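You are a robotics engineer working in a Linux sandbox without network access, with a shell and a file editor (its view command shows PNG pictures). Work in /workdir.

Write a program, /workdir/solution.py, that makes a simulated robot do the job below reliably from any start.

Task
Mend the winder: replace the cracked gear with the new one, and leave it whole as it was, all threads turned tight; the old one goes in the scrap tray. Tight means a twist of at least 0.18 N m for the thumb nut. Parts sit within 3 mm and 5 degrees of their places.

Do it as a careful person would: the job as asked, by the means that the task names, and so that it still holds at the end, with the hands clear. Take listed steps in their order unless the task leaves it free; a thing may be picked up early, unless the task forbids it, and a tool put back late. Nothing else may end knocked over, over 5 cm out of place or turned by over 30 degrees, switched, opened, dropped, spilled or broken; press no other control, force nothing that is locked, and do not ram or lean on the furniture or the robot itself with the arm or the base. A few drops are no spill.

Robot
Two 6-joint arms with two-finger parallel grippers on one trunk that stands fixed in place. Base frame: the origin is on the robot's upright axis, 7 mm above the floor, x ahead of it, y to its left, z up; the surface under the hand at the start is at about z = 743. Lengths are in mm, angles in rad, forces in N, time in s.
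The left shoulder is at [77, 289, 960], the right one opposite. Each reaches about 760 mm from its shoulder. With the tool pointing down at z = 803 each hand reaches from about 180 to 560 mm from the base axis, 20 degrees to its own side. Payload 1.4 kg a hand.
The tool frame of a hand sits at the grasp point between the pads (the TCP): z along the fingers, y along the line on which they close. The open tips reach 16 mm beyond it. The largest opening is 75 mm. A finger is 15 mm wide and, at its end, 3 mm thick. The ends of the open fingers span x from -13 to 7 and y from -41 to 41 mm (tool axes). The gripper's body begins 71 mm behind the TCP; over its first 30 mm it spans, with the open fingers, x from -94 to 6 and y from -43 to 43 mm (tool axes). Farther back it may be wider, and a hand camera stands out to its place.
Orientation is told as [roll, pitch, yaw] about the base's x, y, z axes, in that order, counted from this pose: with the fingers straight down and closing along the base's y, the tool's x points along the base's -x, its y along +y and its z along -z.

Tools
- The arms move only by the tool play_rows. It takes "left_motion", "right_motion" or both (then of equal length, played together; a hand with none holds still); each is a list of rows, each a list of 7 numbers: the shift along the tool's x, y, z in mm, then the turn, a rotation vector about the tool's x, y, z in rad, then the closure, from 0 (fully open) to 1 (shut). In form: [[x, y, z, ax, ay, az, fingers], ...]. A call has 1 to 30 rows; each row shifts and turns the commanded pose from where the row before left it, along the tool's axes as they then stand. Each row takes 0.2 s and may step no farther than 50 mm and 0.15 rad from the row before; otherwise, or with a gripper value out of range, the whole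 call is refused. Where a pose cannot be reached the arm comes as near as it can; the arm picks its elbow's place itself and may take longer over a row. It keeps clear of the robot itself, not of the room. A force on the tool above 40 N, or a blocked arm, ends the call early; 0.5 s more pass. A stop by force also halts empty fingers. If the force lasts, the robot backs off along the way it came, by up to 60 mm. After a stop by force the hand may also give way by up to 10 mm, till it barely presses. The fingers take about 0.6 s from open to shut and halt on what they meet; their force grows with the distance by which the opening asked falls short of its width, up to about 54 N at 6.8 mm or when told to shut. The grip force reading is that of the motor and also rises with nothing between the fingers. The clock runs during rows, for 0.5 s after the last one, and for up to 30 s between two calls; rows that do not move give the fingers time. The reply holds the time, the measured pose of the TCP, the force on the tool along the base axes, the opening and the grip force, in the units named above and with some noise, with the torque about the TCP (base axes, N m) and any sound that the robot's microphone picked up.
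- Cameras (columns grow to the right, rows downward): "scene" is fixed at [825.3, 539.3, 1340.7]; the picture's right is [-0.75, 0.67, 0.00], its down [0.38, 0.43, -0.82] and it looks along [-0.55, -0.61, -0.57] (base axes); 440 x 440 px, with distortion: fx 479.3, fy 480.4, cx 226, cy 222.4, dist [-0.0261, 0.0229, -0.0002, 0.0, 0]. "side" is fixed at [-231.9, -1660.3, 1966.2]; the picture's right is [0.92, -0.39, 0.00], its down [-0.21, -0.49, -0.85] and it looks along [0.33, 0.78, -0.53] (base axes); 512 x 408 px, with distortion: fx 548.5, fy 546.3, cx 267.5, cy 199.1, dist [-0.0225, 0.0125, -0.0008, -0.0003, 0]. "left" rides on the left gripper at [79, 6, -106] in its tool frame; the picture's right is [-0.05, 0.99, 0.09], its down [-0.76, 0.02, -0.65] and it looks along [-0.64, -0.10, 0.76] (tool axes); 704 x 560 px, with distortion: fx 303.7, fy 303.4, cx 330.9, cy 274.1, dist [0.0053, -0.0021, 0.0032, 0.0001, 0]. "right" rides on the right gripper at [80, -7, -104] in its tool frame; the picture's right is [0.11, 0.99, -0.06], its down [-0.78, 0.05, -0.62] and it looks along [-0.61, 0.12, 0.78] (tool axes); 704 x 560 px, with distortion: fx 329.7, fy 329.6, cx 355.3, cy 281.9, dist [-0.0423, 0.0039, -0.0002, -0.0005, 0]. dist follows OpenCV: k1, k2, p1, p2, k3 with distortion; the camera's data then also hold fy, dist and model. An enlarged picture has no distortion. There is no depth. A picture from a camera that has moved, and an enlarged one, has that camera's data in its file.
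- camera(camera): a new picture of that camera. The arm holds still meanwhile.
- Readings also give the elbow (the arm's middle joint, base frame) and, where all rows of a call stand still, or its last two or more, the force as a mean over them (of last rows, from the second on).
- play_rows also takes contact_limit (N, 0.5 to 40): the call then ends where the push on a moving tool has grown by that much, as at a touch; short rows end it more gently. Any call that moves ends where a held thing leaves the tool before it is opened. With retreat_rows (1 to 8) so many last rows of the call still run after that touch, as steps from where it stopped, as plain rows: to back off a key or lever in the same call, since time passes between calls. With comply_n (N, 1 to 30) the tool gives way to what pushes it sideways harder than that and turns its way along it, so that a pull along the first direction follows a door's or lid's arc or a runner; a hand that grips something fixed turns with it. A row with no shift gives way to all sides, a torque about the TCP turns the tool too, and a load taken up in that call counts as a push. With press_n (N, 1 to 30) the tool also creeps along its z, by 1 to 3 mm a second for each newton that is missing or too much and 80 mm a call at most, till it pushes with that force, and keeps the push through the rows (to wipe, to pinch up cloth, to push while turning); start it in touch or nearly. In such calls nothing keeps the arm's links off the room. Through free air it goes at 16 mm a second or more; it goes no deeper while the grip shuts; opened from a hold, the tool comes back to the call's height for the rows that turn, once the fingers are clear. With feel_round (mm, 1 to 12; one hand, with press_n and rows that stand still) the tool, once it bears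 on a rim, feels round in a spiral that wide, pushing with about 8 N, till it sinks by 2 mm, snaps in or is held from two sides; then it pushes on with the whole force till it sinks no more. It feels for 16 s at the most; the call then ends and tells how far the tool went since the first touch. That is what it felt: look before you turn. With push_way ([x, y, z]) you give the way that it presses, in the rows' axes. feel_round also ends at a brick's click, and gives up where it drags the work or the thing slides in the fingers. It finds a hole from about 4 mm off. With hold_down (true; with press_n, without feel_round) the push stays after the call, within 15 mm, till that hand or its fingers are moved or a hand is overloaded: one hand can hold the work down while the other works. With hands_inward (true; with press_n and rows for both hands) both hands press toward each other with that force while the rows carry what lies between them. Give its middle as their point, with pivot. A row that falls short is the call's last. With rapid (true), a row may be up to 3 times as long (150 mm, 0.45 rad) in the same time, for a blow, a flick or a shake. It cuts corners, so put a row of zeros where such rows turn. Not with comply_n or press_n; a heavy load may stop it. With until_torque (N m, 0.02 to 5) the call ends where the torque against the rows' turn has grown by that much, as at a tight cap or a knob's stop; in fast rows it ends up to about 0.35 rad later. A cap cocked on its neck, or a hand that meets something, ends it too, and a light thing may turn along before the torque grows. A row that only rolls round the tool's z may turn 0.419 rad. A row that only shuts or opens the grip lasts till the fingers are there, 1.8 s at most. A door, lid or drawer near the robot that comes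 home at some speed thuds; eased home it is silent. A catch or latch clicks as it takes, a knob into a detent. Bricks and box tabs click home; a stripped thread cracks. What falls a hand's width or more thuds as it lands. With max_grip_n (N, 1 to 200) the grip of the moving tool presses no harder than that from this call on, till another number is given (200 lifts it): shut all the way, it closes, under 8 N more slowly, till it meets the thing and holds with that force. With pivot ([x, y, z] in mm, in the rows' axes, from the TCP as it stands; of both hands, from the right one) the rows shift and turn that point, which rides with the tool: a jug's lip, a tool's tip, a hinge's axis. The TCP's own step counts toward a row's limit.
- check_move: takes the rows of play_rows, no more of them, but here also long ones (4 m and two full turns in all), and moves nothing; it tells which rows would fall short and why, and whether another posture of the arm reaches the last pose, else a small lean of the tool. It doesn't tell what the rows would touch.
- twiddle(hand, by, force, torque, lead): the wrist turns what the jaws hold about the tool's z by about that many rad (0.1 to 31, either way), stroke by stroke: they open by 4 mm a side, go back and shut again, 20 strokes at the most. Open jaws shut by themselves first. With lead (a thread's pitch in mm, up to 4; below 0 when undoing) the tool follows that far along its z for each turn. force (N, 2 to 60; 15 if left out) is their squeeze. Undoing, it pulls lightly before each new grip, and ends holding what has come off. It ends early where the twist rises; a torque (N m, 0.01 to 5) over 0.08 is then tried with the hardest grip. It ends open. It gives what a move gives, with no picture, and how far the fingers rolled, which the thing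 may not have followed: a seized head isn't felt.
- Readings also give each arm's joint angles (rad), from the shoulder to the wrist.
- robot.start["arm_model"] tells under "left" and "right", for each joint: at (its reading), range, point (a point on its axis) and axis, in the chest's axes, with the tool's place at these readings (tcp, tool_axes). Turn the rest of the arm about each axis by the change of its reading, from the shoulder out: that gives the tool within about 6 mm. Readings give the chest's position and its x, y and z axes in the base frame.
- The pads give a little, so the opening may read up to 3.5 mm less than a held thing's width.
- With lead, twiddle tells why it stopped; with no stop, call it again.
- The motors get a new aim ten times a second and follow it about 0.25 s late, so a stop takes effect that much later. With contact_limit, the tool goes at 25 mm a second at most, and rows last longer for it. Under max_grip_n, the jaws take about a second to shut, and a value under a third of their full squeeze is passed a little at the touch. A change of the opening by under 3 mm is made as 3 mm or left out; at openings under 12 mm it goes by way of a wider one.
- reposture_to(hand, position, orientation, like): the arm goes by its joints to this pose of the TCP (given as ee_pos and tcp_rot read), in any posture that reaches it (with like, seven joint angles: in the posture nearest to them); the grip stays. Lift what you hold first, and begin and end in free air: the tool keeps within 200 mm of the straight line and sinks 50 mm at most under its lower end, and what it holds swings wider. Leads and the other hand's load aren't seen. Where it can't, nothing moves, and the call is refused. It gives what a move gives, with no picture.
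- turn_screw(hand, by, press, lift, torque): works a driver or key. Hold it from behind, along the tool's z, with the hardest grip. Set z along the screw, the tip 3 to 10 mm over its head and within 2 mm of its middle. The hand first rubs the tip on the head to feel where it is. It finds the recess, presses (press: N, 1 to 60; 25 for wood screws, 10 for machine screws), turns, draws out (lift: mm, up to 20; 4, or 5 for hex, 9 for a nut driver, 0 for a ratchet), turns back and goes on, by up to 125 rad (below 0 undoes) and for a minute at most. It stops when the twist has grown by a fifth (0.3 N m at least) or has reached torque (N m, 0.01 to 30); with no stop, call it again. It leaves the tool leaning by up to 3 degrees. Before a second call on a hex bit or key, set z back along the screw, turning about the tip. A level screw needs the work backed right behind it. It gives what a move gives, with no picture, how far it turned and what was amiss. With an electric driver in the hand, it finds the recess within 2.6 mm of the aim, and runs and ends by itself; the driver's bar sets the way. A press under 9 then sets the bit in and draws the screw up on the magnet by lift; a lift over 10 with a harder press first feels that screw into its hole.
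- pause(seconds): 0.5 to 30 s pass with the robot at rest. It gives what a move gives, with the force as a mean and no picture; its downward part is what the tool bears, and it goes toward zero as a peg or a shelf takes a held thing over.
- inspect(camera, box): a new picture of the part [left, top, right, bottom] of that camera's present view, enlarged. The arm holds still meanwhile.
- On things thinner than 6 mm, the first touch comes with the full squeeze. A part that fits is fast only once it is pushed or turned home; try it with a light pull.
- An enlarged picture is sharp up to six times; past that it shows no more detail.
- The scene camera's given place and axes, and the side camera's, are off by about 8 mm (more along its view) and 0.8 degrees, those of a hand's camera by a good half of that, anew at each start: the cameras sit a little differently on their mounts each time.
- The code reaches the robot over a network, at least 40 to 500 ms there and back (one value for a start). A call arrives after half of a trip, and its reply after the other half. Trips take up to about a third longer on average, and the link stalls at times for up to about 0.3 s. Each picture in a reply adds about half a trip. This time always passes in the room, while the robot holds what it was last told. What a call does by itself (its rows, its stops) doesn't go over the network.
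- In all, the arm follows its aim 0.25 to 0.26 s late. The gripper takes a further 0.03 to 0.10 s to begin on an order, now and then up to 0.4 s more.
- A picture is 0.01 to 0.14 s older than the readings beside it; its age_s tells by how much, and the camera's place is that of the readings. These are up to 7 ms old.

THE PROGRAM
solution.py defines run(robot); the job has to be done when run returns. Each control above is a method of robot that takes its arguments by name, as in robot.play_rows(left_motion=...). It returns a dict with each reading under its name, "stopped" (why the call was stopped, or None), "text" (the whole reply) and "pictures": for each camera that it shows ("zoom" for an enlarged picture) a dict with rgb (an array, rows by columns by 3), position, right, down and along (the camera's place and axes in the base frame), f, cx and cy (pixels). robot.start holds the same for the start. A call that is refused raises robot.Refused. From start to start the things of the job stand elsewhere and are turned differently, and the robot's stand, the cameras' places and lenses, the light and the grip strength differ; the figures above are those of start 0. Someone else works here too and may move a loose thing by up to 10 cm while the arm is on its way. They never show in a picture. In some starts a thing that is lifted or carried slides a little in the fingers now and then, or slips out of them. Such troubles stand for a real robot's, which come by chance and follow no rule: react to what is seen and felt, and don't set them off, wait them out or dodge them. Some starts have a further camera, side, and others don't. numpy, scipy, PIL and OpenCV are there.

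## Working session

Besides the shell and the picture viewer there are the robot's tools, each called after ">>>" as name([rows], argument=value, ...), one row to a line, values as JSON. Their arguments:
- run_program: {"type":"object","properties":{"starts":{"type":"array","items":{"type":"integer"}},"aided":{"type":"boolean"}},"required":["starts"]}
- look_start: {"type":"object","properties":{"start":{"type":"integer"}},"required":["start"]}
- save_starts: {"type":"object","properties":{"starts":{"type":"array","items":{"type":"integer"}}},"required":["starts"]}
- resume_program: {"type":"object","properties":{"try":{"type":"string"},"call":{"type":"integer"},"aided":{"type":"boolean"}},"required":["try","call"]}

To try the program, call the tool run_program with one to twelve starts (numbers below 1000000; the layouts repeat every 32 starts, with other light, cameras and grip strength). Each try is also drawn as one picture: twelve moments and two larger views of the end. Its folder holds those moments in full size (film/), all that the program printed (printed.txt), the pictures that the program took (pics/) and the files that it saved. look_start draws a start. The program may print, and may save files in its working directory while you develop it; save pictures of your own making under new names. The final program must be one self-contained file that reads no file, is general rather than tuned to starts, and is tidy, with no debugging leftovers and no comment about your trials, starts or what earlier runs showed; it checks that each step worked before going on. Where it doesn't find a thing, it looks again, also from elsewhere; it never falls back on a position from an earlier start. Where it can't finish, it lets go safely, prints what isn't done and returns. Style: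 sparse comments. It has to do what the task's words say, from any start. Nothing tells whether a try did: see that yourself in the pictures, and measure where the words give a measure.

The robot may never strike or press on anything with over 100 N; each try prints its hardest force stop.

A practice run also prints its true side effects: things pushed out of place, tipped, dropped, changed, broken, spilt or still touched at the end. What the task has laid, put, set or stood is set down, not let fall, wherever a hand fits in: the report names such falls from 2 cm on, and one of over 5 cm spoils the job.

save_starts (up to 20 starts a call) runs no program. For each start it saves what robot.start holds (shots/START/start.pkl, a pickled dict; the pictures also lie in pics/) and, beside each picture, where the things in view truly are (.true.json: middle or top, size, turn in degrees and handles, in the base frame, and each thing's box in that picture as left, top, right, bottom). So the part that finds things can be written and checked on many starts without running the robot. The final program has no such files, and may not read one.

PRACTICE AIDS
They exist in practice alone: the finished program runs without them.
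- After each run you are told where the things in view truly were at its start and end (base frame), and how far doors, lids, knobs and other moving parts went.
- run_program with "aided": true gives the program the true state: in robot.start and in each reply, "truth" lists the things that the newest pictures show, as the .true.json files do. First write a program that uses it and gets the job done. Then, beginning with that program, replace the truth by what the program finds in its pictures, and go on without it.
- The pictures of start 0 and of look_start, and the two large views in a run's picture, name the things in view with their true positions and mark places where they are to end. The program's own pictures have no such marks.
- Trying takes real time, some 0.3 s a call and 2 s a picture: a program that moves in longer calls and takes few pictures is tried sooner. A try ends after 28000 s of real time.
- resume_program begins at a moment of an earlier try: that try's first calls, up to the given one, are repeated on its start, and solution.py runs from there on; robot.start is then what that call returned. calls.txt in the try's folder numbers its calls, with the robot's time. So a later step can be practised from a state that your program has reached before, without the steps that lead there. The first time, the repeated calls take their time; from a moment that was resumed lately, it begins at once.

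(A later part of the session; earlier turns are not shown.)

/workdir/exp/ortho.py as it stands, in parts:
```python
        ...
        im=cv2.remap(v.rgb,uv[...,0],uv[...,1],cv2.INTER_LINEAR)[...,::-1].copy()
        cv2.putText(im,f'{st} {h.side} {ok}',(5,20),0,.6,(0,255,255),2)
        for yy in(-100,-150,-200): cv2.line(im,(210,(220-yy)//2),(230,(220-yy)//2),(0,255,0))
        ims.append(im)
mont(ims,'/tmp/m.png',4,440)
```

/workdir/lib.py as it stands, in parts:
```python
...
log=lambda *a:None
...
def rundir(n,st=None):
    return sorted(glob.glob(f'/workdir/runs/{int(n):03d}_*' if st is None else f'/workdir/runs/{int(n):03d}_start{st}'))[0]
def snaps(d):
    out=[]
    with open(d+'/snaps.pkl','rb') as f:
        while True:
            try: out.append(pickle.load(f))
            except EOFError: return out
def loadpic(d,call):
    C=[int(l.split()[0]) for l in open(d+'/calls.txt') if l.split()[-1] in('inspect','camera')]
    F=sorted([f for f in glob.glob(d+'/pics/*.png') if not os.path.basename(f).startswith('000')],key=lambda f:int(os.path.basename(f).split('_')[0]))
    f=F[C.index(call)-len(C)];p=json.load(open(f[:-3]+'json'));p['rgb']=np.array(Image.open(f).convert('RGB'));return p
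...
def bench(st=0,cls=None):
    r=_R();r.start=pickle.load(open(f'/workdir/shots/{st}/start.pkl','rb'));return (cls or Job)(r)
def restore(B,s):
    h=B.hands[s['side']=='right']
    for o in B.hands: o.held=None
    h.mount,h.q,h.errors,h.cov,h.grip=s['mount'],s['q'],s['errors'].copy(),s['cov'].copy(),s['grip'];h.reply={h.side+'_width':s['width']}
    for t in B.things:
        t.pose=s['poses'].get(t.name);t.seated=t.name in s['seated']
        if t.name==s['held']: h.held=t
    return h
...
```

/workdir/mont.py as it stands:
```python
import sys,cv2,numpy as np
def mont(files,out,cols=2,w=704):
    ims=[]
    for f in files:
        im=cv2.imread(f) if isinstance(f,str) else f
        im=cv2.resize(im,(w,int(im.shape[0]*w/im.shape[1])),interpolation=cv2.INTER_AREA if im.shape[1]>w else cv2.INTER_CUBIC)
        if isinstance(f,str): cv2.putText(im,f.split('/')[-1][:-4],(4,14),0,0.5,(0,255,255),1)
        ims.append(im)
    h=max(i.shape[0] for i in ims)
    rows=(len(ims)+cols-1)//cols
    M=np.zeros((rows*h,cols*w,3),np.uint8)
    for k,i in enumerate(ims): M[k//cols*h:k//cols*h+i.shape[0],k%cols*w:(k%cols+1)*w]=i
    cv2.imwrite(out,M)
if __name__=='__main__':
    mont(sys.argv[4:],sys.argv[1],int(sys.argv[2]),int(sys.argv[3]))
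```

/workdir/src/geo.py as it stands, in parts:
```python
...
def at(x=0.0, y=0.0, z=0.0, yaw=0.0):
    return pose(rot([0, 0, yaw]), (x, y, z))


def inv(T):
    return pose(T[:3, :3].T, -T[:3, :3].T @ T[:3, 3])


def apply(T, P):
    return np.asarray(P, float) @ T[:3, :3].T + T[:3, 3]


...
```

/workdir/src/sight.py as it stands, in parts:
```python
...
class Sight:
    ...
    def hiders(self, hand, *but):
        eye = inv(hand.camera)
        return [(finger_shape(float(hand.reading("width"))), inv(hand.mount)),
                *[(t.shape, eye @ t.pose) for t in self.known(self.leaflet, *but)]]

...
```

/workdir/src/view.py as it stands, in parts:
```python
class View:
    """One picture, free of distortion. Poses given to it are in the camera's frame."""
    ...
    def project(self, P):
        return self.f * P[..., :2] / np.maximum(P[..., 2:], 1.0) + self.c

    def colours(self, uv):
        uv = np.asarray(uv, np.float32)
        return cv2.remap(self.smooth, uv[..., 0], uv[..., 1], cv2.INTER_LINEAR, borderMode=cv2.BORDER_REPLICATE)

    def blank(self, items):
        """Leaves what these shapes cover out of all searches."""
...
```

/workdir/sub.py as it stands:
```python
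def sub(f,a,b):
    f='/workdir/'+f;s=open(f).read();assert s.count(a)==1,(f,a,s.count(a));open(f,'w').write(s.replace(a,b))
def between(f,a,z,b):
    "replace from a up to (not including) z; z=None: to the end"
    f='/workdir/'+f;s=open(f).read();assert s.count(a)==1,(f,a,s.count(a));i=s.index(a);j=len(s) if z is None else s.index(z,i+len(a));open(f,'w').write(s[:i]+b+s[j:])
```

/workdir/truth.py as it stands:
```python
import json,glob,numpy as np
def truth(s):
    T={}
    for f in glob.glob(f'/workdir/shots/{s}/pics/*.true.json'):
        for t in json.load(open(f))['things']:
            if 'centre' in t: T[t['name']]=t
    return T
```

>>> run_program(starts=[1,3,4,5,7,10,12,13,14,15])

```text
start 1: the program ran to its end; ended at 53 s after 31 calls; force stops 0; side effects: none; picture: runs/015_start1/film.png
truly, at the start (base frame, mm): wool winder base middle [452.0, -223.0, 792.0], turned -68.0 degrees; large gear middle [442.0, -198.0, 783.0], turned -68.0 degrees; new gear middle [547.0, -363.0, 763.0], turned -84.0 degrees; gear bridge middle [452.0, -223.0, 784.0], turned -68.0 degrees; crank middle [441.0, -198.0, 809.0], turned -68.0 degrees; winding cone middle [473.0, -274.0, 833.0], turned -68.0 degrees; thumb nut middle [413.0, -129.0, 798.0], turned -68.0 degrees; cracked gear middle [476.0, -273.0, 783.0], turned -68.0 degrees; scrap tray top [306.0, 84.0, 751.0], turned -57.0 degrees; scrap tray middle [306.0, 84.0, 761.0], turned -57.0 degrees; leaflet middle [612.0, -77.0, 879.0], turned -55.0 degrees; thread take-up lever middle [641.0, 83.0, 1019.0], slid to 0.0 (shut 0.0, open 34.0); fabric swatch middle [372.0, 271.0, 747.0], its own corners [[279.0, 259.0, 747.0], [333.0, 190.0, 747.0], [462.0, 283.0, 747.0], [408.0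, 352.0, 747.0]], 100% lying open; bobbin middle [529.0, 166.0, 757.0], turned -55.0 degrees; empty bobbin middle [502.0, 205.0, 757.0], turned -55.0 degrees; empty bobbin middle [474.0, 245.0, 757.0], turned -55.0 degrees
truly, at the end (base frame, mm): wool winder base middle [452.0, -223.0, 792.0], turned -68.0 degrees; large gear middle [442.0, -198.0, 783.0], turned -68.0 degrees; new gear middle [547.0, -363.0, 763.0], turned -84.0 degrees; gear bridge middle [452.0, -223.0, 784.0], turned -68.0 degrees; crank middle [441.0, -198.0, 809.0], turned -68.0 degrees; winding cone middle [473.0, -274.0, 833.0], turned -68.0 degrees; thumb nut middle [413.0, -129.0, 798.0], turned -68.0 degrees; cracked gear middle [476.0, -273.0, 783.0], turned -68.0 degrees; scrap tray top [306.0, 84.0, 751.0], turned -57.0 degrees; tailor chalk middle [288.0, 520.0, 750.0], turned -44.0 degrees; tailor chalk middle [421.0, 439.0, 750.0], turned 7.0 degrees; ruler middle [261.0, 573.0, 748.0], turned 35.0 degrees; thread spool middle [417.0, 578.0, 759.0], turned -57.0 degrees; scrap tray middle [306.0, 84.0, 761.0], turned -57.0 degrees; empty bobbin middle [502.0, 205.0, 757.0], turned -55.0 degrees; thread spool middle [539.0, 509.0, 785.0], turned 150.0 degrees
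truly, parts that move: thread take-up lever slides from 0 (shut) to 34 (open) mm: 0 at the start, 0 to 0 on the way, 0 at the end

start 3: the program ran to its end; ended at 58 s after 31 calls; force stops 0; side effects: none; picture: runs/015_start3/film.png
truly, at the start (base frame, mm): wool winder base middle [509.0, -54.0, 804.0], turned -72.0 degrees; large gear middle [501.0, -28.0, 795.0], turned -72.0 degrees; new gear middle [613.0, -299.0, 775.0], turned -94.0 degrees; gear bridge middle [509.0, -54.0, 796.0], turned -72.0 degrees; crank middle [501.0, -28.0, 821.0], turned -72.0 degrees; winding cone middle [526.0, -106.0, 845.0], turned -72.0 degrees; thumb nut middle [478.0, 43.0, 810.0], turned -72.0 degrees; cracked gear middle [529.0, -105.0, 795.0], turned -72.0 degrees; scrap tray top [495.0, 217.0, 763.0], turned -53.0 degrees; scrap tray middle [495.0, 217.0, 773.0], turned -53.0 degrees
truly, at the end (base frame, mm): wool winder base middle [509.0, -54.0, 804.0], turned -72.0 degrees; large gear middle [501.0, -28.0, 795.0], turned -72.0 degrees; new gear middle [613.0, -299.0, 775.0], turned -94.0 degrees; gear bridge middle [509.0, -54.0, 796.0], turned -72.0 degrees; crank middle [501.0, -28.0, 821.0], turned -72.0 degrees; winding cone middle [526.0, -106.0, 845.0], turned -72.0 degrees; thumb nut middle [478.0, 43.0, 810.0], turned -72.0 degrees; cracked gear middle [529.0, -105.0, 795.0], turned -72.0 degrees; scrap tray top [495.0, 217.0, 763.0], turned -53.0 degrees; scrap tray middle [495.0, 217.0, 773.0], turned -53.0 degrees; leaflet middle [758.0, -76.0, 891.0], turned -78.0 degrees; pen cap middle [767.0, -438.0, 766.0], turned -30.0 degrees; felt pen middle [797.0, -385.0, 765.0], turned -30.0 degrees; stitch length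 dial middle [885.0, -178.0, 993.0], turned to 100.0 degrees (shut 0.0, open 200.0)
truly, parts that move: stitch length dial turns from 0 (shut) to 200 (open) degrees: 100 at the start, 100 to 100 on the way, 100 at the end

start 4: the program ran to its end; ended at 65 s after 31 calls; force stops 0; side effects: none; picture: runs/015_start4/film.png
truly, at the start (base frame, mm): wool winder base middle [446.0, -27.0, 798.0], turned -45.0 degrees; large gear middle [427.0, -8.0, 789.0], turned -45.0 degrees; new gear middle [687.0, -202.0, 769.0], turned -46.0 degrees; gear bridge middle [446.0, -27.0, 789.0], turned -45.0 degrees; crank middle [426.0, -8.0, 814.0], turned -45.0 degrees; winding cone middle [484.0, -66.0, 838.0], turned -45.0 degrees; thumb nut middle [374.0, 45.0, 803.0], turned -45.0 degrees; cracked gear middle [487.0, -64.0, 789.0], turned -45.0 degrees; scrap tray top [316.0, 164.0, 756.0], turned -41.0 degrees; scrap tray middle [316.0, 164.0, 766.0], turned -41.0 degrees; fabric swatch middle [352.0, 380.0, 753.0], its own corners [[262.0, 353.0, 752.0], [328.0, 294.0, 752.0], [439.0, 408.0, 753.0], [373.0, 467.0, 752.0]], 100% lying open; leaflet middle [647.0, 78.0, 885.0], turned -46.0 degrees; empty bobbin middle [491.0, 337.0, 762.0], turned -46.0 degrees; bobbin middle [524.0, 303.0, 762.0], turned -46.0 degrees; empty bobbin middle [457.0, 372.0, 762.0], turned -46.0 degrees; bobbin tray middle [506.0, 352.0, 758.0], turned -46.0 degrees
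truly, at the end (base frame, mm): wool winder base middle [446.0, -27.0, 798.0], turned -45.0 degrees; large gear middle [427.0, -8.0, 789.0], turned -45.0 degrees; new gear middle [687.0, -202.0, 769.0], turned -46.0 degrees; gear bridge middle [446.0, -27.0, 789.0], turned -45.0 degrees; crank middle [426.0, -8.0, 814.0], turned -45.0 degrees; winding cone middle [484.0, -66.0, 838.0], turned -45.0 degrees; thumb nut middle [374.0, 45.0, 803.0], turned -45.0 degrees; cracked gear middle [487.0, -64.0, 789.0], turned -45.0 degrees; scrap tray top [316.0, 164.0, 756.0], turned -41.0 degrees; fabric swatch middle [261.0, 472.0, 753.0], its own corners [[168.0, 460.0, 753.0], [224.0, 391.0, 754.0], [351.0, 486.0, 753.0], [296.0, 554.0, 753.0]], 100% lying open; fabric swatch middle [352.0, 380.0, 753.0], its own corners [[262.0, 353.0, 752.0], [328.0, 294.0, 752.0], [439.0, 408.0, 753.0], [373.0, 467.0, 752.0]], 100% lying open; empty bobbin middle [457.0, 372.0, 762.0], turned -46.0 degrees; tailor chalk middle [361.0, 562.0, 756.0], turned 13.0 degrees; scrap tray middle [316.0, 164.0, 766.0], turned -41.0 degrees; bobbin middle [487.0, 402.0, 762.0], turned -46.0 degrees; empty bobbin middle [491.0, 337.0, 762.0], turned -46.0 degrees

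start 5: the program ran to its end; ended at 55 s after 31 calls; force stops 0; side effects: none; picture: runs/015_start5/film.png
truly, at the start (base frame, mm): wool winder base middle [505.0, -28.0, 794.0], turned -104.0 degrees; large gear middle [511.0, -2.0, 785.0], turned -104.0 degrees; new gear middle [516.0, -274.0, 765.0], turned -73.0 degrees; gear bridge middle [505.0, -28.0, 786.0], turned -104.0 degrees; crank middle [511.0, -2.0, 811.0], turned -104.0 degrees; winding cone middle [491.0, -81.0, 835.0], turned -104.0 degrees; thumb nut middle [530.0, 71.0, 800.0], turned -104.0 degrees; cracked gear middle [494.0, -82.0, 785.0], turned -104.0 degrees; scrap tray top [527.0, 307.0, 753.0], turned -75.0 degrees; scrap tray middle [527.0, 307.0, 763.0], turned -75.0 degrees; leaflet middle [718.0, -55.0, 882.0], turned -94.0 degrees
truly, at the end (base frame, mm): wool winder base middle [505.0, -28.0, 794.0], turned -104.0 degrees; large gear middle [511.0, -2.0, 785.0], turned -104.0 degrees; new gear middle [516.0, -274.0, 765.0], turned -73.0 degrees; gear bridge middle [505.0, -28.0, 786.0], turned -104.0 degrees; crank middle [511.0, -2.0, 811.0], turned -104.0 degrees; winding cone middle [491.0, -81.0, 835.0], turned -104.0 degrees; thumb nut middle [530.0, 71.0, 800.0], turned -104.0 degrees; cracked gear middle [494.0, -82.0, 785.0], turned -104.0 degrees; scrap tray top [527.0, 307.0, 753.0], turned -75.0 degrees; scrap tray middle [527.0, 307.0, 763.0], turned -75.0 degrees; pen cap middle [630.0, -406.0, 756.0], turned -51.0 degrees; felt pen middle [678.0, -368.0, 755.0], turned -51.0 degrees; leaflet middle [718.0, -55.0, 882.0], turned -94.0 degrees
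truly, parts that move: bobbin cover slides from 0 (shut) to 32 (open) mm: 0 at the start, 0 to 0 on the way, 0 at the end

start 7: the program ran to its end; ended at 65 s after 31 calls; force stops 0; side effects: none; picture: runs/015_start7/film.png
truly, at the start (base frame, mm): wool winder base middle [440.0, -82.0, 793.0], turned -39.0 degrees; large gear middle [419.0, -66.0, 784.0], turned -39.0 degrees; new gear middle [633.0, -223.0, 764.0], turned -94.0 degrees; gear bridge middle [440.0, -82.0, 784.0], turned -39.0 degrees; crank middle [419.0, -66.0, 809.0], turned -39.0 degrees; winding cone middle [483.0, -117.0, 833.0], turned -39.0 degrees; thumb nut middle [361.0, -19.0, 798.0], turned -39.0 degrees; cracked gear middle [485.0, -114.0, 784.0], turned -39.0 degrees; scrap tray top [279.0, 155.0, 751.0], turned -40.0 degrees; scrap tray middle [279.0, 155.0, 761.0], turned -40.0 degrees; fabric swatch middle [375.0, 345.0, 748.0], its own corners [[283.0, 325.0, 748.0], [345.0, 261.0, 748.0], [464.0, 367.0, 748.0], [403.0, 430.0, 748.0]], 100% lying open; leaflet middle [648.0, 23.0, 880.0], turned -50.0 degrees; bobbin middle [541.0, 257.0, 757.0], turned -50.0 degrees; empty bobbin middle [511.0, 293.0, 757.0], turned -50.0 degrees; empty bobbin middle [480.0, 330.0, 757.0], turned -50.0 degrees; bobbin tray middle [527.0, 306.0, 753.0], turned -50.0 degrees
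truly, at the end (base frame, mm): wool winder base middle [440.0, -82.0, 793.0], turned -39.0 degrees; large gear middle [419.0, -66.0, 784.0], turned -39.0 degrees; new gear middle [633.0, -223.0, 764.0], turned -94.0 degrees; gear bridge middle [440.0, -82.0, 784.0], turned -39.0 degrees; crank middle [419.0, -66.0, 809.0], turned -39.0 degrees; winding cone middle [483.0, -117.0, 833.0], turned -39.0 degrees; thumb nut middle [361.0, -19.0, 798.0], turned -39.0 degrees; cracked gear middle [485.0, -114.0, 784.0], turned -39.0 degrees; scrap tray top [279.0, 155.0, 751.0], turned -40.0 degrees; fabric swatch middle [291.0, 444.0, 749.0], its own corners [[198.0, 438.0, 748.0], [248.0, 366.0, 749.0], [382.0, 452.0, 748.0], [332.0, 523.0, 748.0]], 100% lying open; fabric swatch middle [375.0, 345.0, 748.0], its own corners [[283.0, 325.0, 748.0], [345.0, 261.0, 748.0], [464.0, 367.0, 748.0], [403.0, 430.0, 748.0]], 100% lying open; scrap tray middle [279.0, 155.0, 761.0], turned -40.0 degrees; ruler middle [229.0, 615.0, 749.0], turned 34.0 degrees; leaflet middle [648.0, 23.0, 880.0], turned -50.0 degrees; bobbin tray middle [527.0, 306.0, 753.0], turned -50.0 degrees; bobbin middle [541.0, 257.0, 757.0], turned -50.0 degrees

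start 10: the program ran to its end; ended at 62 s after 31 calls; force stops 0; side effects: none; picture: runs/015_start10/film.png
truly, at the start (base frame, mm): wool winder base middle [389.0, -90.0, 793.0], turned -70.0 degrees; large gear middle [379.0, -64.0, 784.0], turned -70.0 degrees; new gear middle [552.0, -296.0, 764.0], turned -71.0 degrees; gear bridge middle [389.0, -90.0, 785.0], turned -70.0 degrees; crank middle [379.0, -64.0, 810.0], turned -70.0 degrees; winding cone middle [408.0, -141.0, 834.0], turned -70.0 degrees; thumb nut middle [353.0, 6.0, 799.0], turned -70.0 degrees; cracked gear middle [411.0, -140.0, 784.0], turned -70.0 degrees; scrap tray top [282.0, 138.0, 752.0], turned -53.0 degrees; scrap tray middle [282.0, 138.0, 762.0], turned -53.0 degrees; leaflet middle [596.0, -24.0, 880.0], turned -56.0 degrees; bobbin middle [516.0, 221.0, 757.0], turned -56.0 degrees; empty bobbin middle [490.0, 260.0, 757.0], turned -56.0 degrees; fabric swatch middle [361.0, 327.0, 748.0], its own corners [[267.0, 318.0, 748.0], [321.0, 247.0, 748.0], [451.0, 339.0, 748.0], [398.0, 409.0, 748.0]], 100% lying open; empty bobbin middle [463.0, 300.0, 757.0], turned -56.0 degrees; bobbin tray middle [507.0, 272.0, 754.0], turned -56.0 degrees
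truly, at the end (base frame, mm): wool winder base middle [389.0, -90.0, 793.0], turned -70.0 degrees; large gear middle [379.0, -64.0, 784.0], turned -70.0 degrees; new gear middle [552.0, -296.0, 764.0], turned -71.0 degrees; gear bridge middle [389.0, -90.0, 785.0], turned -70.0 degrees; crank middle [379.0, -64.0, 810.0], turned -70.0 degrees; winding cone middle [408.0, -141.0, 834.0], turned -70.0 degrees; thumb nut middle [353.0, 6.0, 799.0], turned -70.0 degrees; cracked gear middle [411.0, -140.0, 784.0], turned -70.0 degrees; scrap tray top [282.0, 138.0, 752.0], turned -53.0 degrees; fabric swatch middle [289.0, 435.0, 749.0], its own corners [[195.0, 439.0, 749.0], [237.0, 362.0, 750.0], [380.0, 432.0, 748.0], [338.0, 509.0, 748.0]], 100% lying open; fabric swatch middle [361.0, 327.0, 748.0], its own corners [[267.0, 318.0, 748.0], [321.0, 247.0, 748.0], [451.0, 339.0, 748.0], [398.0, 409.0, 748.0]], 100% lying open; thimble middle [440.0, 388.0, 758.0], turned -100.0 degrees; tailor chalk middle [422.0, 499.0, 751.0], turned 62.0 degrees; empty bobbin middle [463.0, 300.0, 757.0], turned -56.0 degrees; scrap tray middle [282.0, 138.0, 762.0], turned -53.0 degrees; bobbin middle [497.0, 324.0, 757.0], turned -56.0 degrees

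start 12: the program ran to its end; ended at 56 s after 31 calls; force stops 0; side effects: none; picture: runs/015_start12/film.png
truly, at the start (base frame, mm): wool winder base middle [366.0, 5.0, 787.0], turned -46.0 degrees; large gear middle [347.0, 25.0, 778.0], turned -46.0 degrees; new gear middle [615.0, -103.0, 758.0], turned -36.0 degrees; gear bridge middle [366.0, 5.0, 779.0], turned -46.0 degrees; crank middle [347.0, 24.0, 804.0], turned -46.0 degrees; winding cone middle [404.0, -34.0, 828.0], turned -46.0 degrees; thumb nut middle [295.0, 78.0, 793.0], turned -46.0 degrees; cracked gear middle [406.0, -32.0, 778.0], turned -46.0 degrees; scrap tray top [254.0, 195.0, 746.0], turned -41.0 degrees; scrap tray middle [254.0, 195.0, 756.0], turned -41.0 degrees; leaflet middle [566.0, 157.0, 874.0], turned -46.0 degrees; thread take-up lever middle [568.0, 320.0, 1014.0], slid to 0.0 (shut 0.0, open 34.0); thread tension dial middle [612.0, 298.0, 1012.0], turned to 41.1 degrees (shut 0.0, open 110.0); bobbin middle [443.0, 383.0, 752.0], turned -46.0 degrees; needle position dial middle [673.0, 236.0, 1012.0], turned to 24.0 degrees (shut 0.0, open 48.0); empty bobbin middle [410.0, 418.0, 752.0], turned -46.0 degrees
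truly, at the end (base frame, mm): wool winder base middle [366.0, 5.0, 787.0], turned -46.0 degrees; large gear middle [347.0, 25.0, 778.0], turned -46.0 degrees; new gear middle [615.0, -103.0, 758.0], turned -36.0 degrees; gear bridge middle [366.0, 5.0, 779.0], turned -46.0 degrees; crank middle [347.0, 24.0, 804.0], turned -46.0 degrees; winding cone middle [404.0, -34.0, 828.0], turned -46.0 degrees; thumb nut middle [295.0, 78.0, 793.0], turned -46.0 degrees; cracked gear middle [406.0, -32.0, 778.0], turned -46.0 degrees; scrap tray top [254.0, 195.0, 746.0], turned -41.0 degrees; fabric swatch middle [271.0, 460.0, 742.0], its own corners [[181.0, 434.0, 742.0], [247.0, 375.0, 742.0], [358.0, 488.0, 742.0], [293.0, 547.0, 742.0]], 100% lying open; empty bobbin middle [377.0, 452.0, 752.0], turned -46.0 degrees; empty bobbin middle [410.0, 418.0, 752.0], turned -46.0 degrees; scrap tray middle [254.0, 195.0, 756.0], turned -41.0 degrees; bobbin middle [406.0, 482.0, 752.0], turned -46.0 degrees; bobbin tray middle [425.0, 432.0, 748.0], turned -46.0 degrees; fabric swatch middle [181.0, 553.0, 743.0], its own corners [[88.0, 541.0, 743.0], [143.0, 472.0, 744.0], [271.0, 567.0, 743.0], [216.0, 635.0, 742.0]], 100% lying open
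truly, parts that move: thread take-up lever slides from 0 (shut) to 34 (open) mm: 0 at the start, 0 to 0 on the way, 0 at the end; thread tension dial turns from 0 (shut) to 110 (open) degrees: 41.1 at the start, 41.1 to 41.1 on the way, 41.1 at the end; needle position dial turns from 0 (shut) to 48 (open) degrees: 24 at the start, 24 to 24 on the way, 24 at the end

start 13: the program ran to its end; ended at 54 s after 31 calls; force stops 0; side effects: none; picture: runs/015_start13/film.png
truly, at the start (base frame, mm): wool winder base middle [383.0, -115.0, 789.0], turned -73.0 degrees; large gear middle [375.0, -89.0, 780.0], turned -73.0 degrees; new gear middle [507.0, -309.0, 760.0], turned -61.0 degrees; gear bridge middle [383.0, -115.0, 781.0], turned -73.0 degrees; crank middle [374.0, -89.0, 806.0], turned -73.0 degrees; winding cone middle [399.0, -167.0, 830.0], turned -73.0 degrees; thumb nut middle [352.0, -18.0, 795.0], turned -73.0 degrees; cracked gear middle [402.0, -166.0, 780.0], turned -73.0 degrees; scrap tray top [275.0, 116.0, 748.0], turned -68.0 degrees; scrap tray middle [275.0, 116.0, 758.0], turned -68.0 degrees; leaflet middle [582.0, -19.0, 877.0], turned -58.0 degrees; thread take-up lever middle [618.0, 140.0, 1016.0], slid to 0.0 (shut 0.0, open 34.0); fabric swatch middle [357.0, 339.0, 744.0], its own corners [[264.0, 332.0, 744.0], [315.0, 260.0, 744.0], [448.0, 348.0, 744.0], [397.0, 419.0, 744.0]], 100% lying open; empty bobbin middle [484.0, 268.0, 754.0], turned -58.0 degrees; empty bobbin middle [459.0, 309.0, 754.0], turned -58.0 degrees; thread tension dial middle [657.0, 110.0, 1014.0], turned to 41.1 degrees (shut 0.0, open 110.0)
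truly, at the end (base frame, mm): wool winder base middle [383.0, -115.0, 789.0], turned -73.0 degrees; large gear middle [375.0, -89.0, 780.0], turned -73.0 degrees; new gear middle [507.0, -309.0, 760.0], turned -61.0 degrees; gear bridge middle [383.0, -115.0, 781.0], turned -73.0 degrees; crank middle [374.0, -89.0, 806.0], turned -73.0 degrees; winding cone middle [399.0, -167.0, 830.0], turned -73.0 degrees; thumb nut middle [352.0, -18.0, 795.0], turned -73.0 degrees; cracked gear middle [402.0, -166.0, 780.0], turned -73.0 degrees; scrap tray top [275.0, 116.0, 748.0], turned -68.0 degrees; fabric swatch middle [288.0, 449.0, 745.0], its own corners [[195.0, 456.0, 745.0], [235.0, 377.0, 746.0], [379.0, 443.0, 745.0], [340.0, 521.0, 745.0]], 100% lying open; fabric swatch middle [357.0, 339.0, 744.0], its own corners [[264.0, 332.0, 744.0], [315.0, 260.0, 744.0], [448.0, 348.0, 744.0], [397.0, 419.0, 744.0]], 100% lying open; empty bobbin middle [459.0, 309.0, 754.0], turned -58.0 degrees; bobbin middle [494.0, 332.0, 754.0], turned -58.0 degrees; empty bobbin middle [484.0, 268.0, 754.0], turned -58.0 degrees; scrap tray middle [275.0, 116.0, 758.0], turned -68.0 degrees; bobbin tray middle [502.0, 279.0, 750.0], turned -58.0 degrees
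truly, parts that move: thread take-up lever slides from 0 (shut) to 34 (open) mm: 0 at the start, 0 to 0 on the way, 0 at the end; thread tension dial turns from 0 (shut) to 110 (open) degrees: 41.1 at the start, 41.1 to 41.1 on the way, 41.1 at the end

start 14: the program ran to its end; ended at 59 s after 31 calls; force stops 0; side effects: none; picture: runs/015_start14/film.png
truly, at the start (base frame, mm): wool winder base middle [427.0, -61.0, 795.0], turned -92.0 degrees; large gear middle [428.0, -34.0, 786.0], turned -92.0 degrees; new gear middle [494.0, -265.0, 766.0], turned -59.0 degrees; gear bridge middle [427.0, -61.0, 786.0], turned -92.0 degrees; crank middle [428.0, -34.0, 811.0], turned -92.0 degrees; winding cone middle [426.0, -116.0, 835.0], turned -92.0 degrees; thumb nut middle [430.0, 41.0, 800.0], turned -92.0 degrees; cracked gear middle [429.0, -116.0, 786.0], turned -92.0 degrees; scrap tray top [441.0, 226.0, 753.0], turned -86.0 degrees; scrap tray middle [441.0, 226.0, 763.0], turned -86.0 degrees; leaflet middle [662.0, -41.0, 882.0], turned -85.0 degrees
truly, at the end (base frame, mm): wool winder base middle [427.0, -61.0, 795.0], turned -92.0 degrees; large gear middle [428.0, -34.0, 786.0], turned -92.0 degrees; new gear middle [494.0, -265.0, 766.0], turned -59.0 degrees; gear bridge middle [427.0, -61.0, 786.0], turned -92.0 degrees; crank middle [428.0, -34.0, 811.0], turned -92.0 degrees; winding cone middle [426.0, -116.0, 835.0], turned -92.0 degrees; thumb nut middle [430.0, 41.0, 800.0], turned -92.0 degrees; cracked gear middle [429.0, -116.0, 786.0], turned -92.0 degrees; scrap tray top [441.0, 226.0, 753.0], turned -86.0 degrees; scrap tray middle [441.0, 226.0, 763.0], turned -86.0 degrees; felt pen middle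 [606.0, -382.0, 755.0], turned 13.0 degrees; pen cap middle [620.0, -441.0, 756.0], turned 13.0 degrees; leaflet middle [662.0, -41.0, 882.0], turned -85.0 degrees; fabric swatch middle [627.0, 380.0, 750.0], its own corners [[540.0, 417.0, 750.0], [553.0, 329.0, 750.0], [711.0, 346.0, 750.0], [698.0, 433.0, 750.0]], 100% lying open; fabric swatch middle [616.0, 509.0, 751.0], its own corners [[536.0, 559.0, 750.0], [535.0, 470.0, 751.0], [694.0, 462.0, 750.0], [695.0, 550.0, 750.0]], 100% lying open

start 15: the program ran to its end; ended at 66 s after 31 calls; force stops 0; side effects: none; picture: runs/015_start15/film.png
truly, at the start (base frame, mm): wool winder base middle [426.0, -92.0, 805.0], turned -79.0 degrees; large gear middle [420.0, -65.0, 796.0], turned -79.0 degrees; new gear middle [542.0, -261.0, 776.0], turned -101.0 degrees; gear bridge middle [426.0, -92.0, 796.0], turned -79.0 degrees; crank middle [420.0, -66.0, 821.0], turned -79.0 degrees; winding cone middle [436.0, -146.0, 845.0], turned -79.0 degrees; thumb nut middle [406.0, 8.0, 810.0], turned -79.0 degrees; cracked gear middle [439.0, -145.0, 796.0], turned -79.0 degrees; scrap tray top [515.0, 231.0, 763.0], turned -77.0 degrees; scrap tray middle [515.0, 231.0, 773.0], turned -77.0 degrees; leaflet middle [658.0, -45.0, 892.0], turned -83.0 degrees; felt pen middle [620.0, -373.0, 765.0], turned 48.0 degrees
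truly, at the end (base frame, mm): wool winder base middle [426.0, -92.0, 805.0], turned -79.0 degrees; large gear middle [420.0, -65.0, 796.0], turned -79.0 degrees; new gear middle [542.0, -261.0, 776.0], turned -101.0 degrees; gear bridge middle [426.0, -92.0, 796.0], turned -79.0 degrees; crank middle [420.0, -66.0, 821.0], turned -79.0 degrees; winding cone middle [436.0, -146.0, 845.0], turned -79.0 degrees; thumb nut middle [406.0, 8.0, 810.0], turned -79.0 degrees; cracked gear middle [439.0, -145.0, 796.0], turned -79.0 degrees; scrap tray top [515.0, 231.0, 763.0], turned -77.0 degrees; felt pen middle [620.0, -373.0, 765.0], turned 48.0 degrees; scrap tray middle [515.0, 231.0, 773.0], turned -77.0 degrees; pen cap middle [665.0, -414.0, 766.0], turned 48.0 degrees; fabric swatch middle [603.0, 375.0, 760.0], its own corners [[515.0, 407.0, 760.0], [532.0, 321.0, 760.0], [689.0, 344.0, 760.0], [672.0, 431.0, 760.0]], 100% lying open; leaflet middle [658.0, -45.0, 892.0], turned -83.0 degrees; fabric swatch middle [586.0, 503.0, 761.0], its own corners [[505.0, 549.0, 760.0], [508.0, 461.0, 761.0], [667.0, 460.0, 760.0], [664.0, 547.0, 760.0]], 100% lying open
truly, parts that move: stitch length dial turns from 0 (shut) to 200 (open) degrees: 100 at the start, 100 to 100 on the way, 100 at the end
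```

```bash
cd /workdir; for s in 1 3 4 5 7 10 12 13 14 15; do echo == $s; grep -v arrive runs/015_start$s/log.txt | sed 's/ \[[0-9. -]*\] yaw.*//' | cut -c1-150; done | head -60; cat > /tmp/a.py <<'E'
from lib import *
ims=[]
for st in [1,3,4,5,7,10,12,13,14,15]:
    d=rundir(15,st);B=bench(st)
    for s in snaps(d):
        if s['tag']!='wide':continue
        h=restore(B,s);v=View(loadpic(d,s['call']));v.blank(B.hiders(h));W=B.base.pose
        y,x=np.mgrid[220:-260:-2,-440:440:2]
        uv=v.project(apply(inv(h.camera)@W,np.dstack([x,y,0*x]))).astype(np.float32)
        im=cv2.remap((v.rgb*(0.5+.5*v.free[...,None])).astype(np.uint8),uv[...,0],uv[...,1],cv2.INTER_LINEAR)[...,::-1].copy()
        cv2.putText(im,f'{st} {h.side}',(5,20),0,.6,(0,255,255),2)
        ims.append(im)
mont(ims,'/tmp/m.png',4,360)
E
./py /tmp/a.py
```

```text
== 1
[7] [0.6]
[8] LOOK left winder True W 0.71 [ 9.6  7.8 -1.1  1.3 -1.7 -0.1] 
[10] LOOK right winder True W 0.73 [10.2 12.   8.2 -0.6 -2.4  3.4] 
[18] left [ 7.54 30.16 12.58 14.45 17.11 14.22] [-0.92 -3.71 -4.03 -0.31  0.69  1.16]
[19] LOOK left winder True W 0.71 [ 0.3  1.4  0.5 -0.1  0.2  0.1] 
[28] right [ 5.07 27.71 15.29 21.39 19.21 14.44] [ 0.66 -6.63 -0.14 -3.88 -0.87  0.33]
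[29] LOOK right winder True W 0.72 [-3.1 -0.5 -0.9  0.3  0.4  0.3] 
== 3
[7] [0.14, 0.19, 0.53, 0.17]
[8] LOOK left winder True W 0.69 [ 7.2 -3.7  4.  -0.5 -1.5 -0.2] 
[10] LOOK right winder True W 0.61 [ 7.3 -5.3 -5.7 -2.7 -0.8  2.1] 
[18] left [ 4.45 24.23 16.94 22.6  23.14 19.81] [-0.08 -3.98 -1.28 -0.42  0.01  1.83]
[19] LOOK left winder True W 0.65 [ 0.1  0.2  1.4 -0.3  0.1  0. ] 
[28] right [ 5.49 29.31 17.81 17.25 19.14 15.31] [-0.04 -2.17 -6.6   0.78 -0.72 -2.33]
[29] LOOK right winder True W 0.65 [-2.1  5.1  6.1  0.8  0.2  0.2] 
== 4
[7] [0.65]
[8] LOOK left winder True W 0.69 [-0.7 -2.2  1.2 -0.3  0.2 -0.1] 
[10] LOOK right winder True W 0.67 [18.8 18.3 18.6  1.6 -5.2  1.7] 
[18] left [ 9.12 18.53 15.99 15.61 19.7  12.16] [-1.23 -1.09 -2.58 -1.31  2.16  1.91]
[19] LOOK left winder True W 0.64 [-2.1  0.5  0.2 -0.1  0.2 -0.2] 
[28] right [ 7.87 29.82 15.69 19.7  21.47 14.91] [-1.31 -2.85 -7.05  1.29  0.13 -1.52]
[29] LOOK right winder True W 0.67 [-1.1  1.2 -2.   0.4  0.2  0.2] 
== 5
[7] [0.15, 0.29, 0.53, 0.19]
[8] LOOK left winder True W 0.66 [-27.5   3.  -14.3   0.5   3.9   0. ] 
[10] LOOK right winder True W 0.71 [-17.9   6.3  13.    1.6  -3.2   1.6] 
[18] left [ 4.97 28.29 15.73 17.36 15.88 16.14] [ 1.21 -1.61 -5.4   1.98 -2.07 -1.87]
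[19] LOOK left winder True W 0.69 [-0.4 -6.2  2.5 -0.6  0.3 -0. ] 
[28] right [ 6.41 22.85 21.17 21.59 18.55 14.82] [-0.87 -2.51 -5.89  1.69  0.42  0.64]
[29] LOOK right winder True W 0.70 [-8.  -3.4  1.4  0.4  0.2  0.1] 
== 7
[7] [0.21, 0.2, 0.23, 0.69]
[8] LOOK left winder True W 0.73 [ 14.9 -17.7  12.9  -2.7  -2.4  -0.1] 
[10] LOOK right winder True W 0.72 [  4.1 -13.6  -8.8  -1.3   1.9  -1.8] 
[18] left [ 8.14 19.33 18.36 22.49 17.91 18.64] [ 2.71 -4.35 -1.42 -2.39 -2.   -1.93]
[19] LOOK left winder True W 0.67 [ 0.2  0.4  2.2 -0.4  0.  -0.1] 
[28] right [ 4.46 26.11 19.74 19.26 21.82 11.88] [ 0.61 -0.77 -6.76  3.88  1.27 -0.48]
[29] LOOK right winder True W 0.70 [-1.3  4.3  2.4  0.5  0.1  0.2] 
== 10
[7] [0.26, 0.64]
[8] LOOK left winder True W 0.74 [12.9 -1.8  3.2 -0.3 -2.2 -0. ] 
[10] LOOK right winder True W 0.64 [ 8.5 -6.2 -7.5 -1.5  2.   0.7] 
[18] left [ 7.59 20.1  18.31 22.22 17.74 12.17] [ 0.41 -1.12 -4.23  0.72  1.43  1.85]
[19] LOOK left winder True W 0.66 [-2.5 -0.9  2.9 -0.2 -0.2  0.1] 
[28] right [ 9.58 24.22 17.92 13.41 17.92 11.59] [-0.55 -2.41 -5.46  0.06  2.13  0.45]
[29] LOOK right winder True W 0.65 [1.3 8.6 2.  0.8 0.  0.2] 
== 12
[7] [0.34, 0.31, 0.7]
[8] LOOK left winder True W 0.78 [  6.6 -12.5   5.2  -1.8  -1.1   0. ] 
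[10] LOOK right winder True W 0.72 [12.  -9.  -1.5 -0.9 -1.5 -3.8] 
[18] left [ 9.42 15.72 19.42 16.82 15.46 11.34] [ 0.16 -2.71 -3.84  0.11  2.31  0.05]
[19] LOOK left winder True W 0.69 [-0.9  2.7 -1.   0.1  0.2 -0. ] 
[28] right [ 7.73 25.53 20.43 21.32 14.6  15.09] [ 1.46 -3.74 -0.24 -2.75  2.34  0.43]
[29] LOOK right winder True W 0.71 [0.1 2.7 1.8 0.6 0.  0.1] 
== 13
[7] [0.24, 0.62]
[8] LOOK left winder True W 0.70 [ 3.8 -3.   1.8 -0.5 -0.6  0. ] 
[10] LOOK right winder True W 0.72 [-14.   -5.4  -1.   -0.3   1.1   0.3] 
```

View /tmp/m.png

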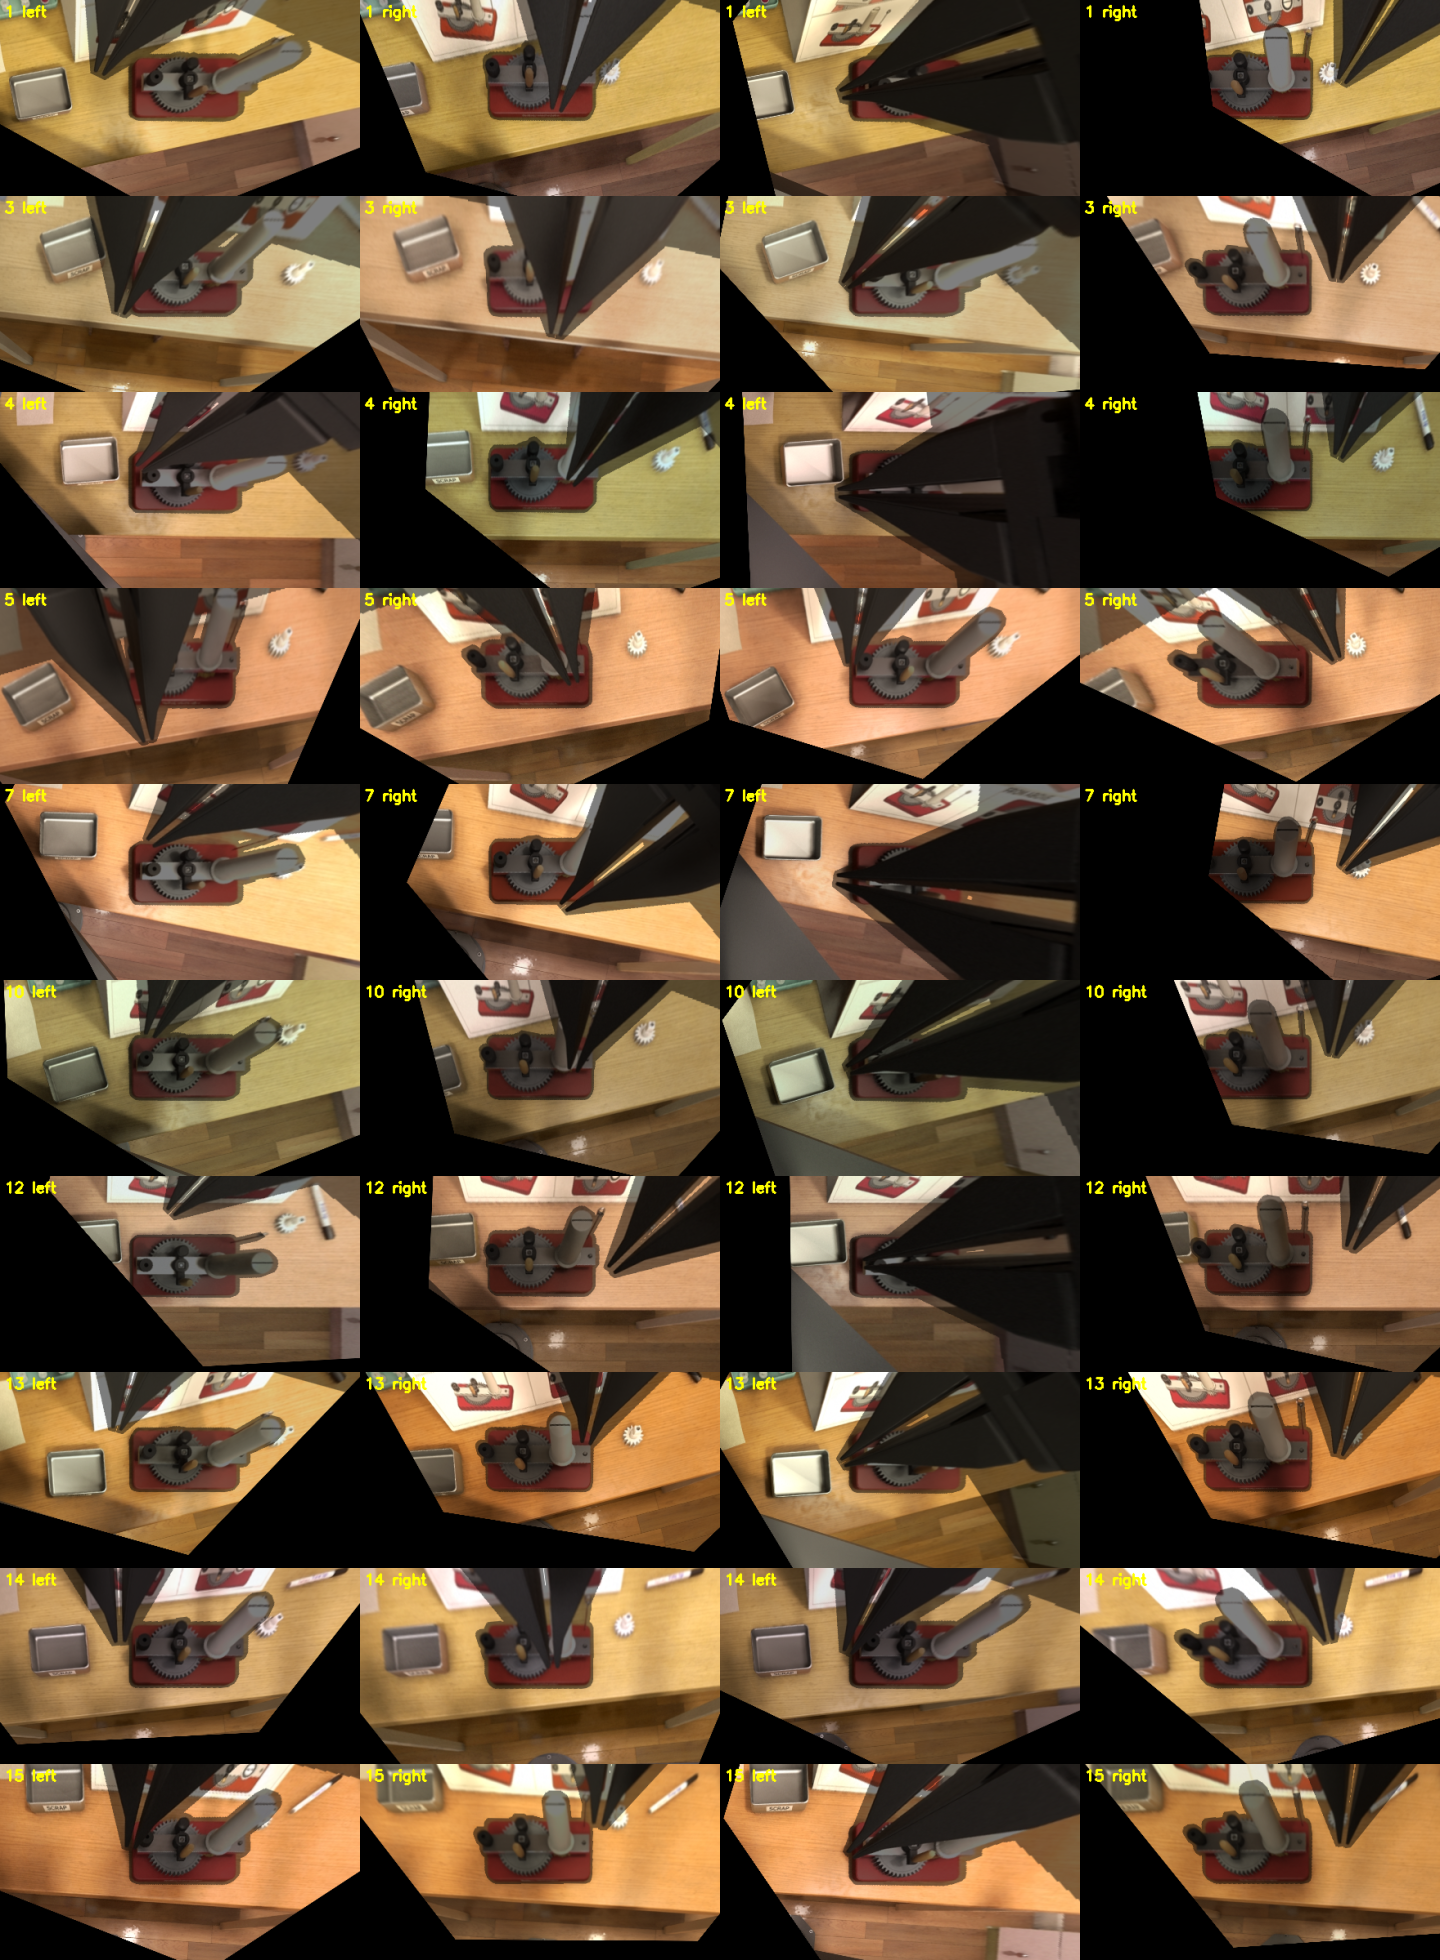

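```bash
cd /workdir && cat > exp/t_table.py <<'E'
from lib import *
def ground(view,eye,P):
    Q=apply(eye,P);uv=view.project(Q).astype(np.float32)
    free=cv2.remap(view.free,uv[...,0],uv[...,1],cv2.INTER_LINEAR)
    return np.log(view.colours(uv)+20),(free>0.99)&(Q[...,2]>50)
ims=[]
for st in [1,3,4,5,7,10,12,13,14,15]:
    d=rundir(15,st);B=bench(st);V=[]
    for s in snaps(d):
        if s['tag']!='wide':continue
        h=restore(B,s);v=View(loadpic(d,s['call']));v.blank(B.hiders(h));V.append((v,inv(h.camera)))
    W=B.base.pose;t0=time.time()
    y,x=np.mgrid[-60:-330:-2,-400:401:8];P=np.dstack([x,y,0*x])
    A=np.radians(np.arange(-35,35,.5));S=[]
    for v,eye in V:
        s=[]
        for a in A:
            c,ok=ground(v,eye@W@at(yaw=a),P)
            ok=ok[4:]&ok[:-4];step=np.clip(c[4:]-c[:-4],-.12,.12)*ok[...,None]
            s.append(np.linalg.norm(step.sum(1),axis=1)/(ok.sum(1)+25))
        S.append(cv2.dilate(np.array(s),np.ones((3,3))))
    M=np.mean(S,0);i,j=np.unravel_index(M.argmax(),M.shape)
    prof=M.max(0);pk=[(int(y[k+2,0]),round(np.degrees(A[M[:,k].argmax()])),round(float(prof[k]),3)) for k in range(len(prof)) if prof[k]==prof[max(0,k-4):k+5].max()]
    print(st,round(time.time()-t0,1),sorted(sorted(pk,key=lambda p:-p[2])[:4],reverse=True),'inner max',prof[:max(j-8,1)].max().round(3))
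    E=at(yaw=A[i])@at(y=y[j+2,0])
    y,x=np.mgrid[220:-260:-2,-440:440:2];P=np.dstack([x,y,0*x]);bare=np.zeros(x.shape,bool);acc=0;n=1e-6
    for v,eye in V:
        c,ok=ground(v,eye@W,P);k=np.ones((3,3))
        g=(cv2.dilate(c,k)-cv2.erode(c,k)).max(2)
        busy=cv2.morphologyEx((g>.16).astype(np.uint8),cv2.MORPH_CLOSE,np.ones((9,9)))
        bare|=cv2.erode((ok&(busy==0)).astype(np.uint8),np.ones((5,5)))>0
        acc=acc+(np.exp(c)-20)*ok[...,None];n=n+ok[...,None]
    im=(acc/n)[...,::-1].copy();inside=apply(inv(E),P)[...,1]>0
    im[~bare]=im[~bare]*.5+(120,0,0);im[np.abs(apply(inv(E),P)[...,1])<1.1]=(0,255,0)
    ims.append(im.clip(0,255).astype(np.uint8))
mont(ims,'/tmp/m.png',4,400)
E
./py exp/t_table.py
```

```text
1 0.4 [(-132, 12, 0.147), (-216, 12, 0.061), (-218, 12, 0.061), (-254, 12, 0.059)] inner max 0.052
3 0.4 [(-112, -7, 0.161), (-140, -6, 0.109), (-156, -2, 0.08), (-264, -6, 0.073)] inner max 0.052
4 0.4 [(-130, -2, 0.121), (-184, 0, 0.049), (-202, 0, 0.057), (-240, -1, 0.062)] inner max 0.058
5 0.4 [(-132, 10, 0.154), (-134, 10, 0.154), (-174, 7, 0.068), (-226, 10, 0.066)] inner max 0.04
7 0.4 [(-122, -12, 0.132), (-184, -12, 0.061), (-186, -12, 0.061), (-226, -11, 0.056)] inner max 0.057
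10 0.4 [(-136, 12, 0.141), (-138, 12, 0.141), (-176, 14, 0.079), (-202, 19, 0.062)] inner max 0.055
12 0.4 [(-100, -2, 0.139), (-158, 0, 0.066), (-186, -1, 0.074), (-226, 0, 0.06)] inner max 0.052
13 0.4 [(-126, 14, 0.134), (-128, 14, 0.134), (-176, 14, 0.075), (-224, 15, 0.057)] inner max 0.054
14 0.4 [(-116, 6, 0.16), (-166, 6, 0.097), (-192, 7, 0.077), (-234, 16, 0.044)] inner max 0.053
15 0.4 [(-114, -4, 0.159), (-168, -4, 0.12), (-210, -4, 0.075), (-236, 8, 0.057)] inner max 0.04
```

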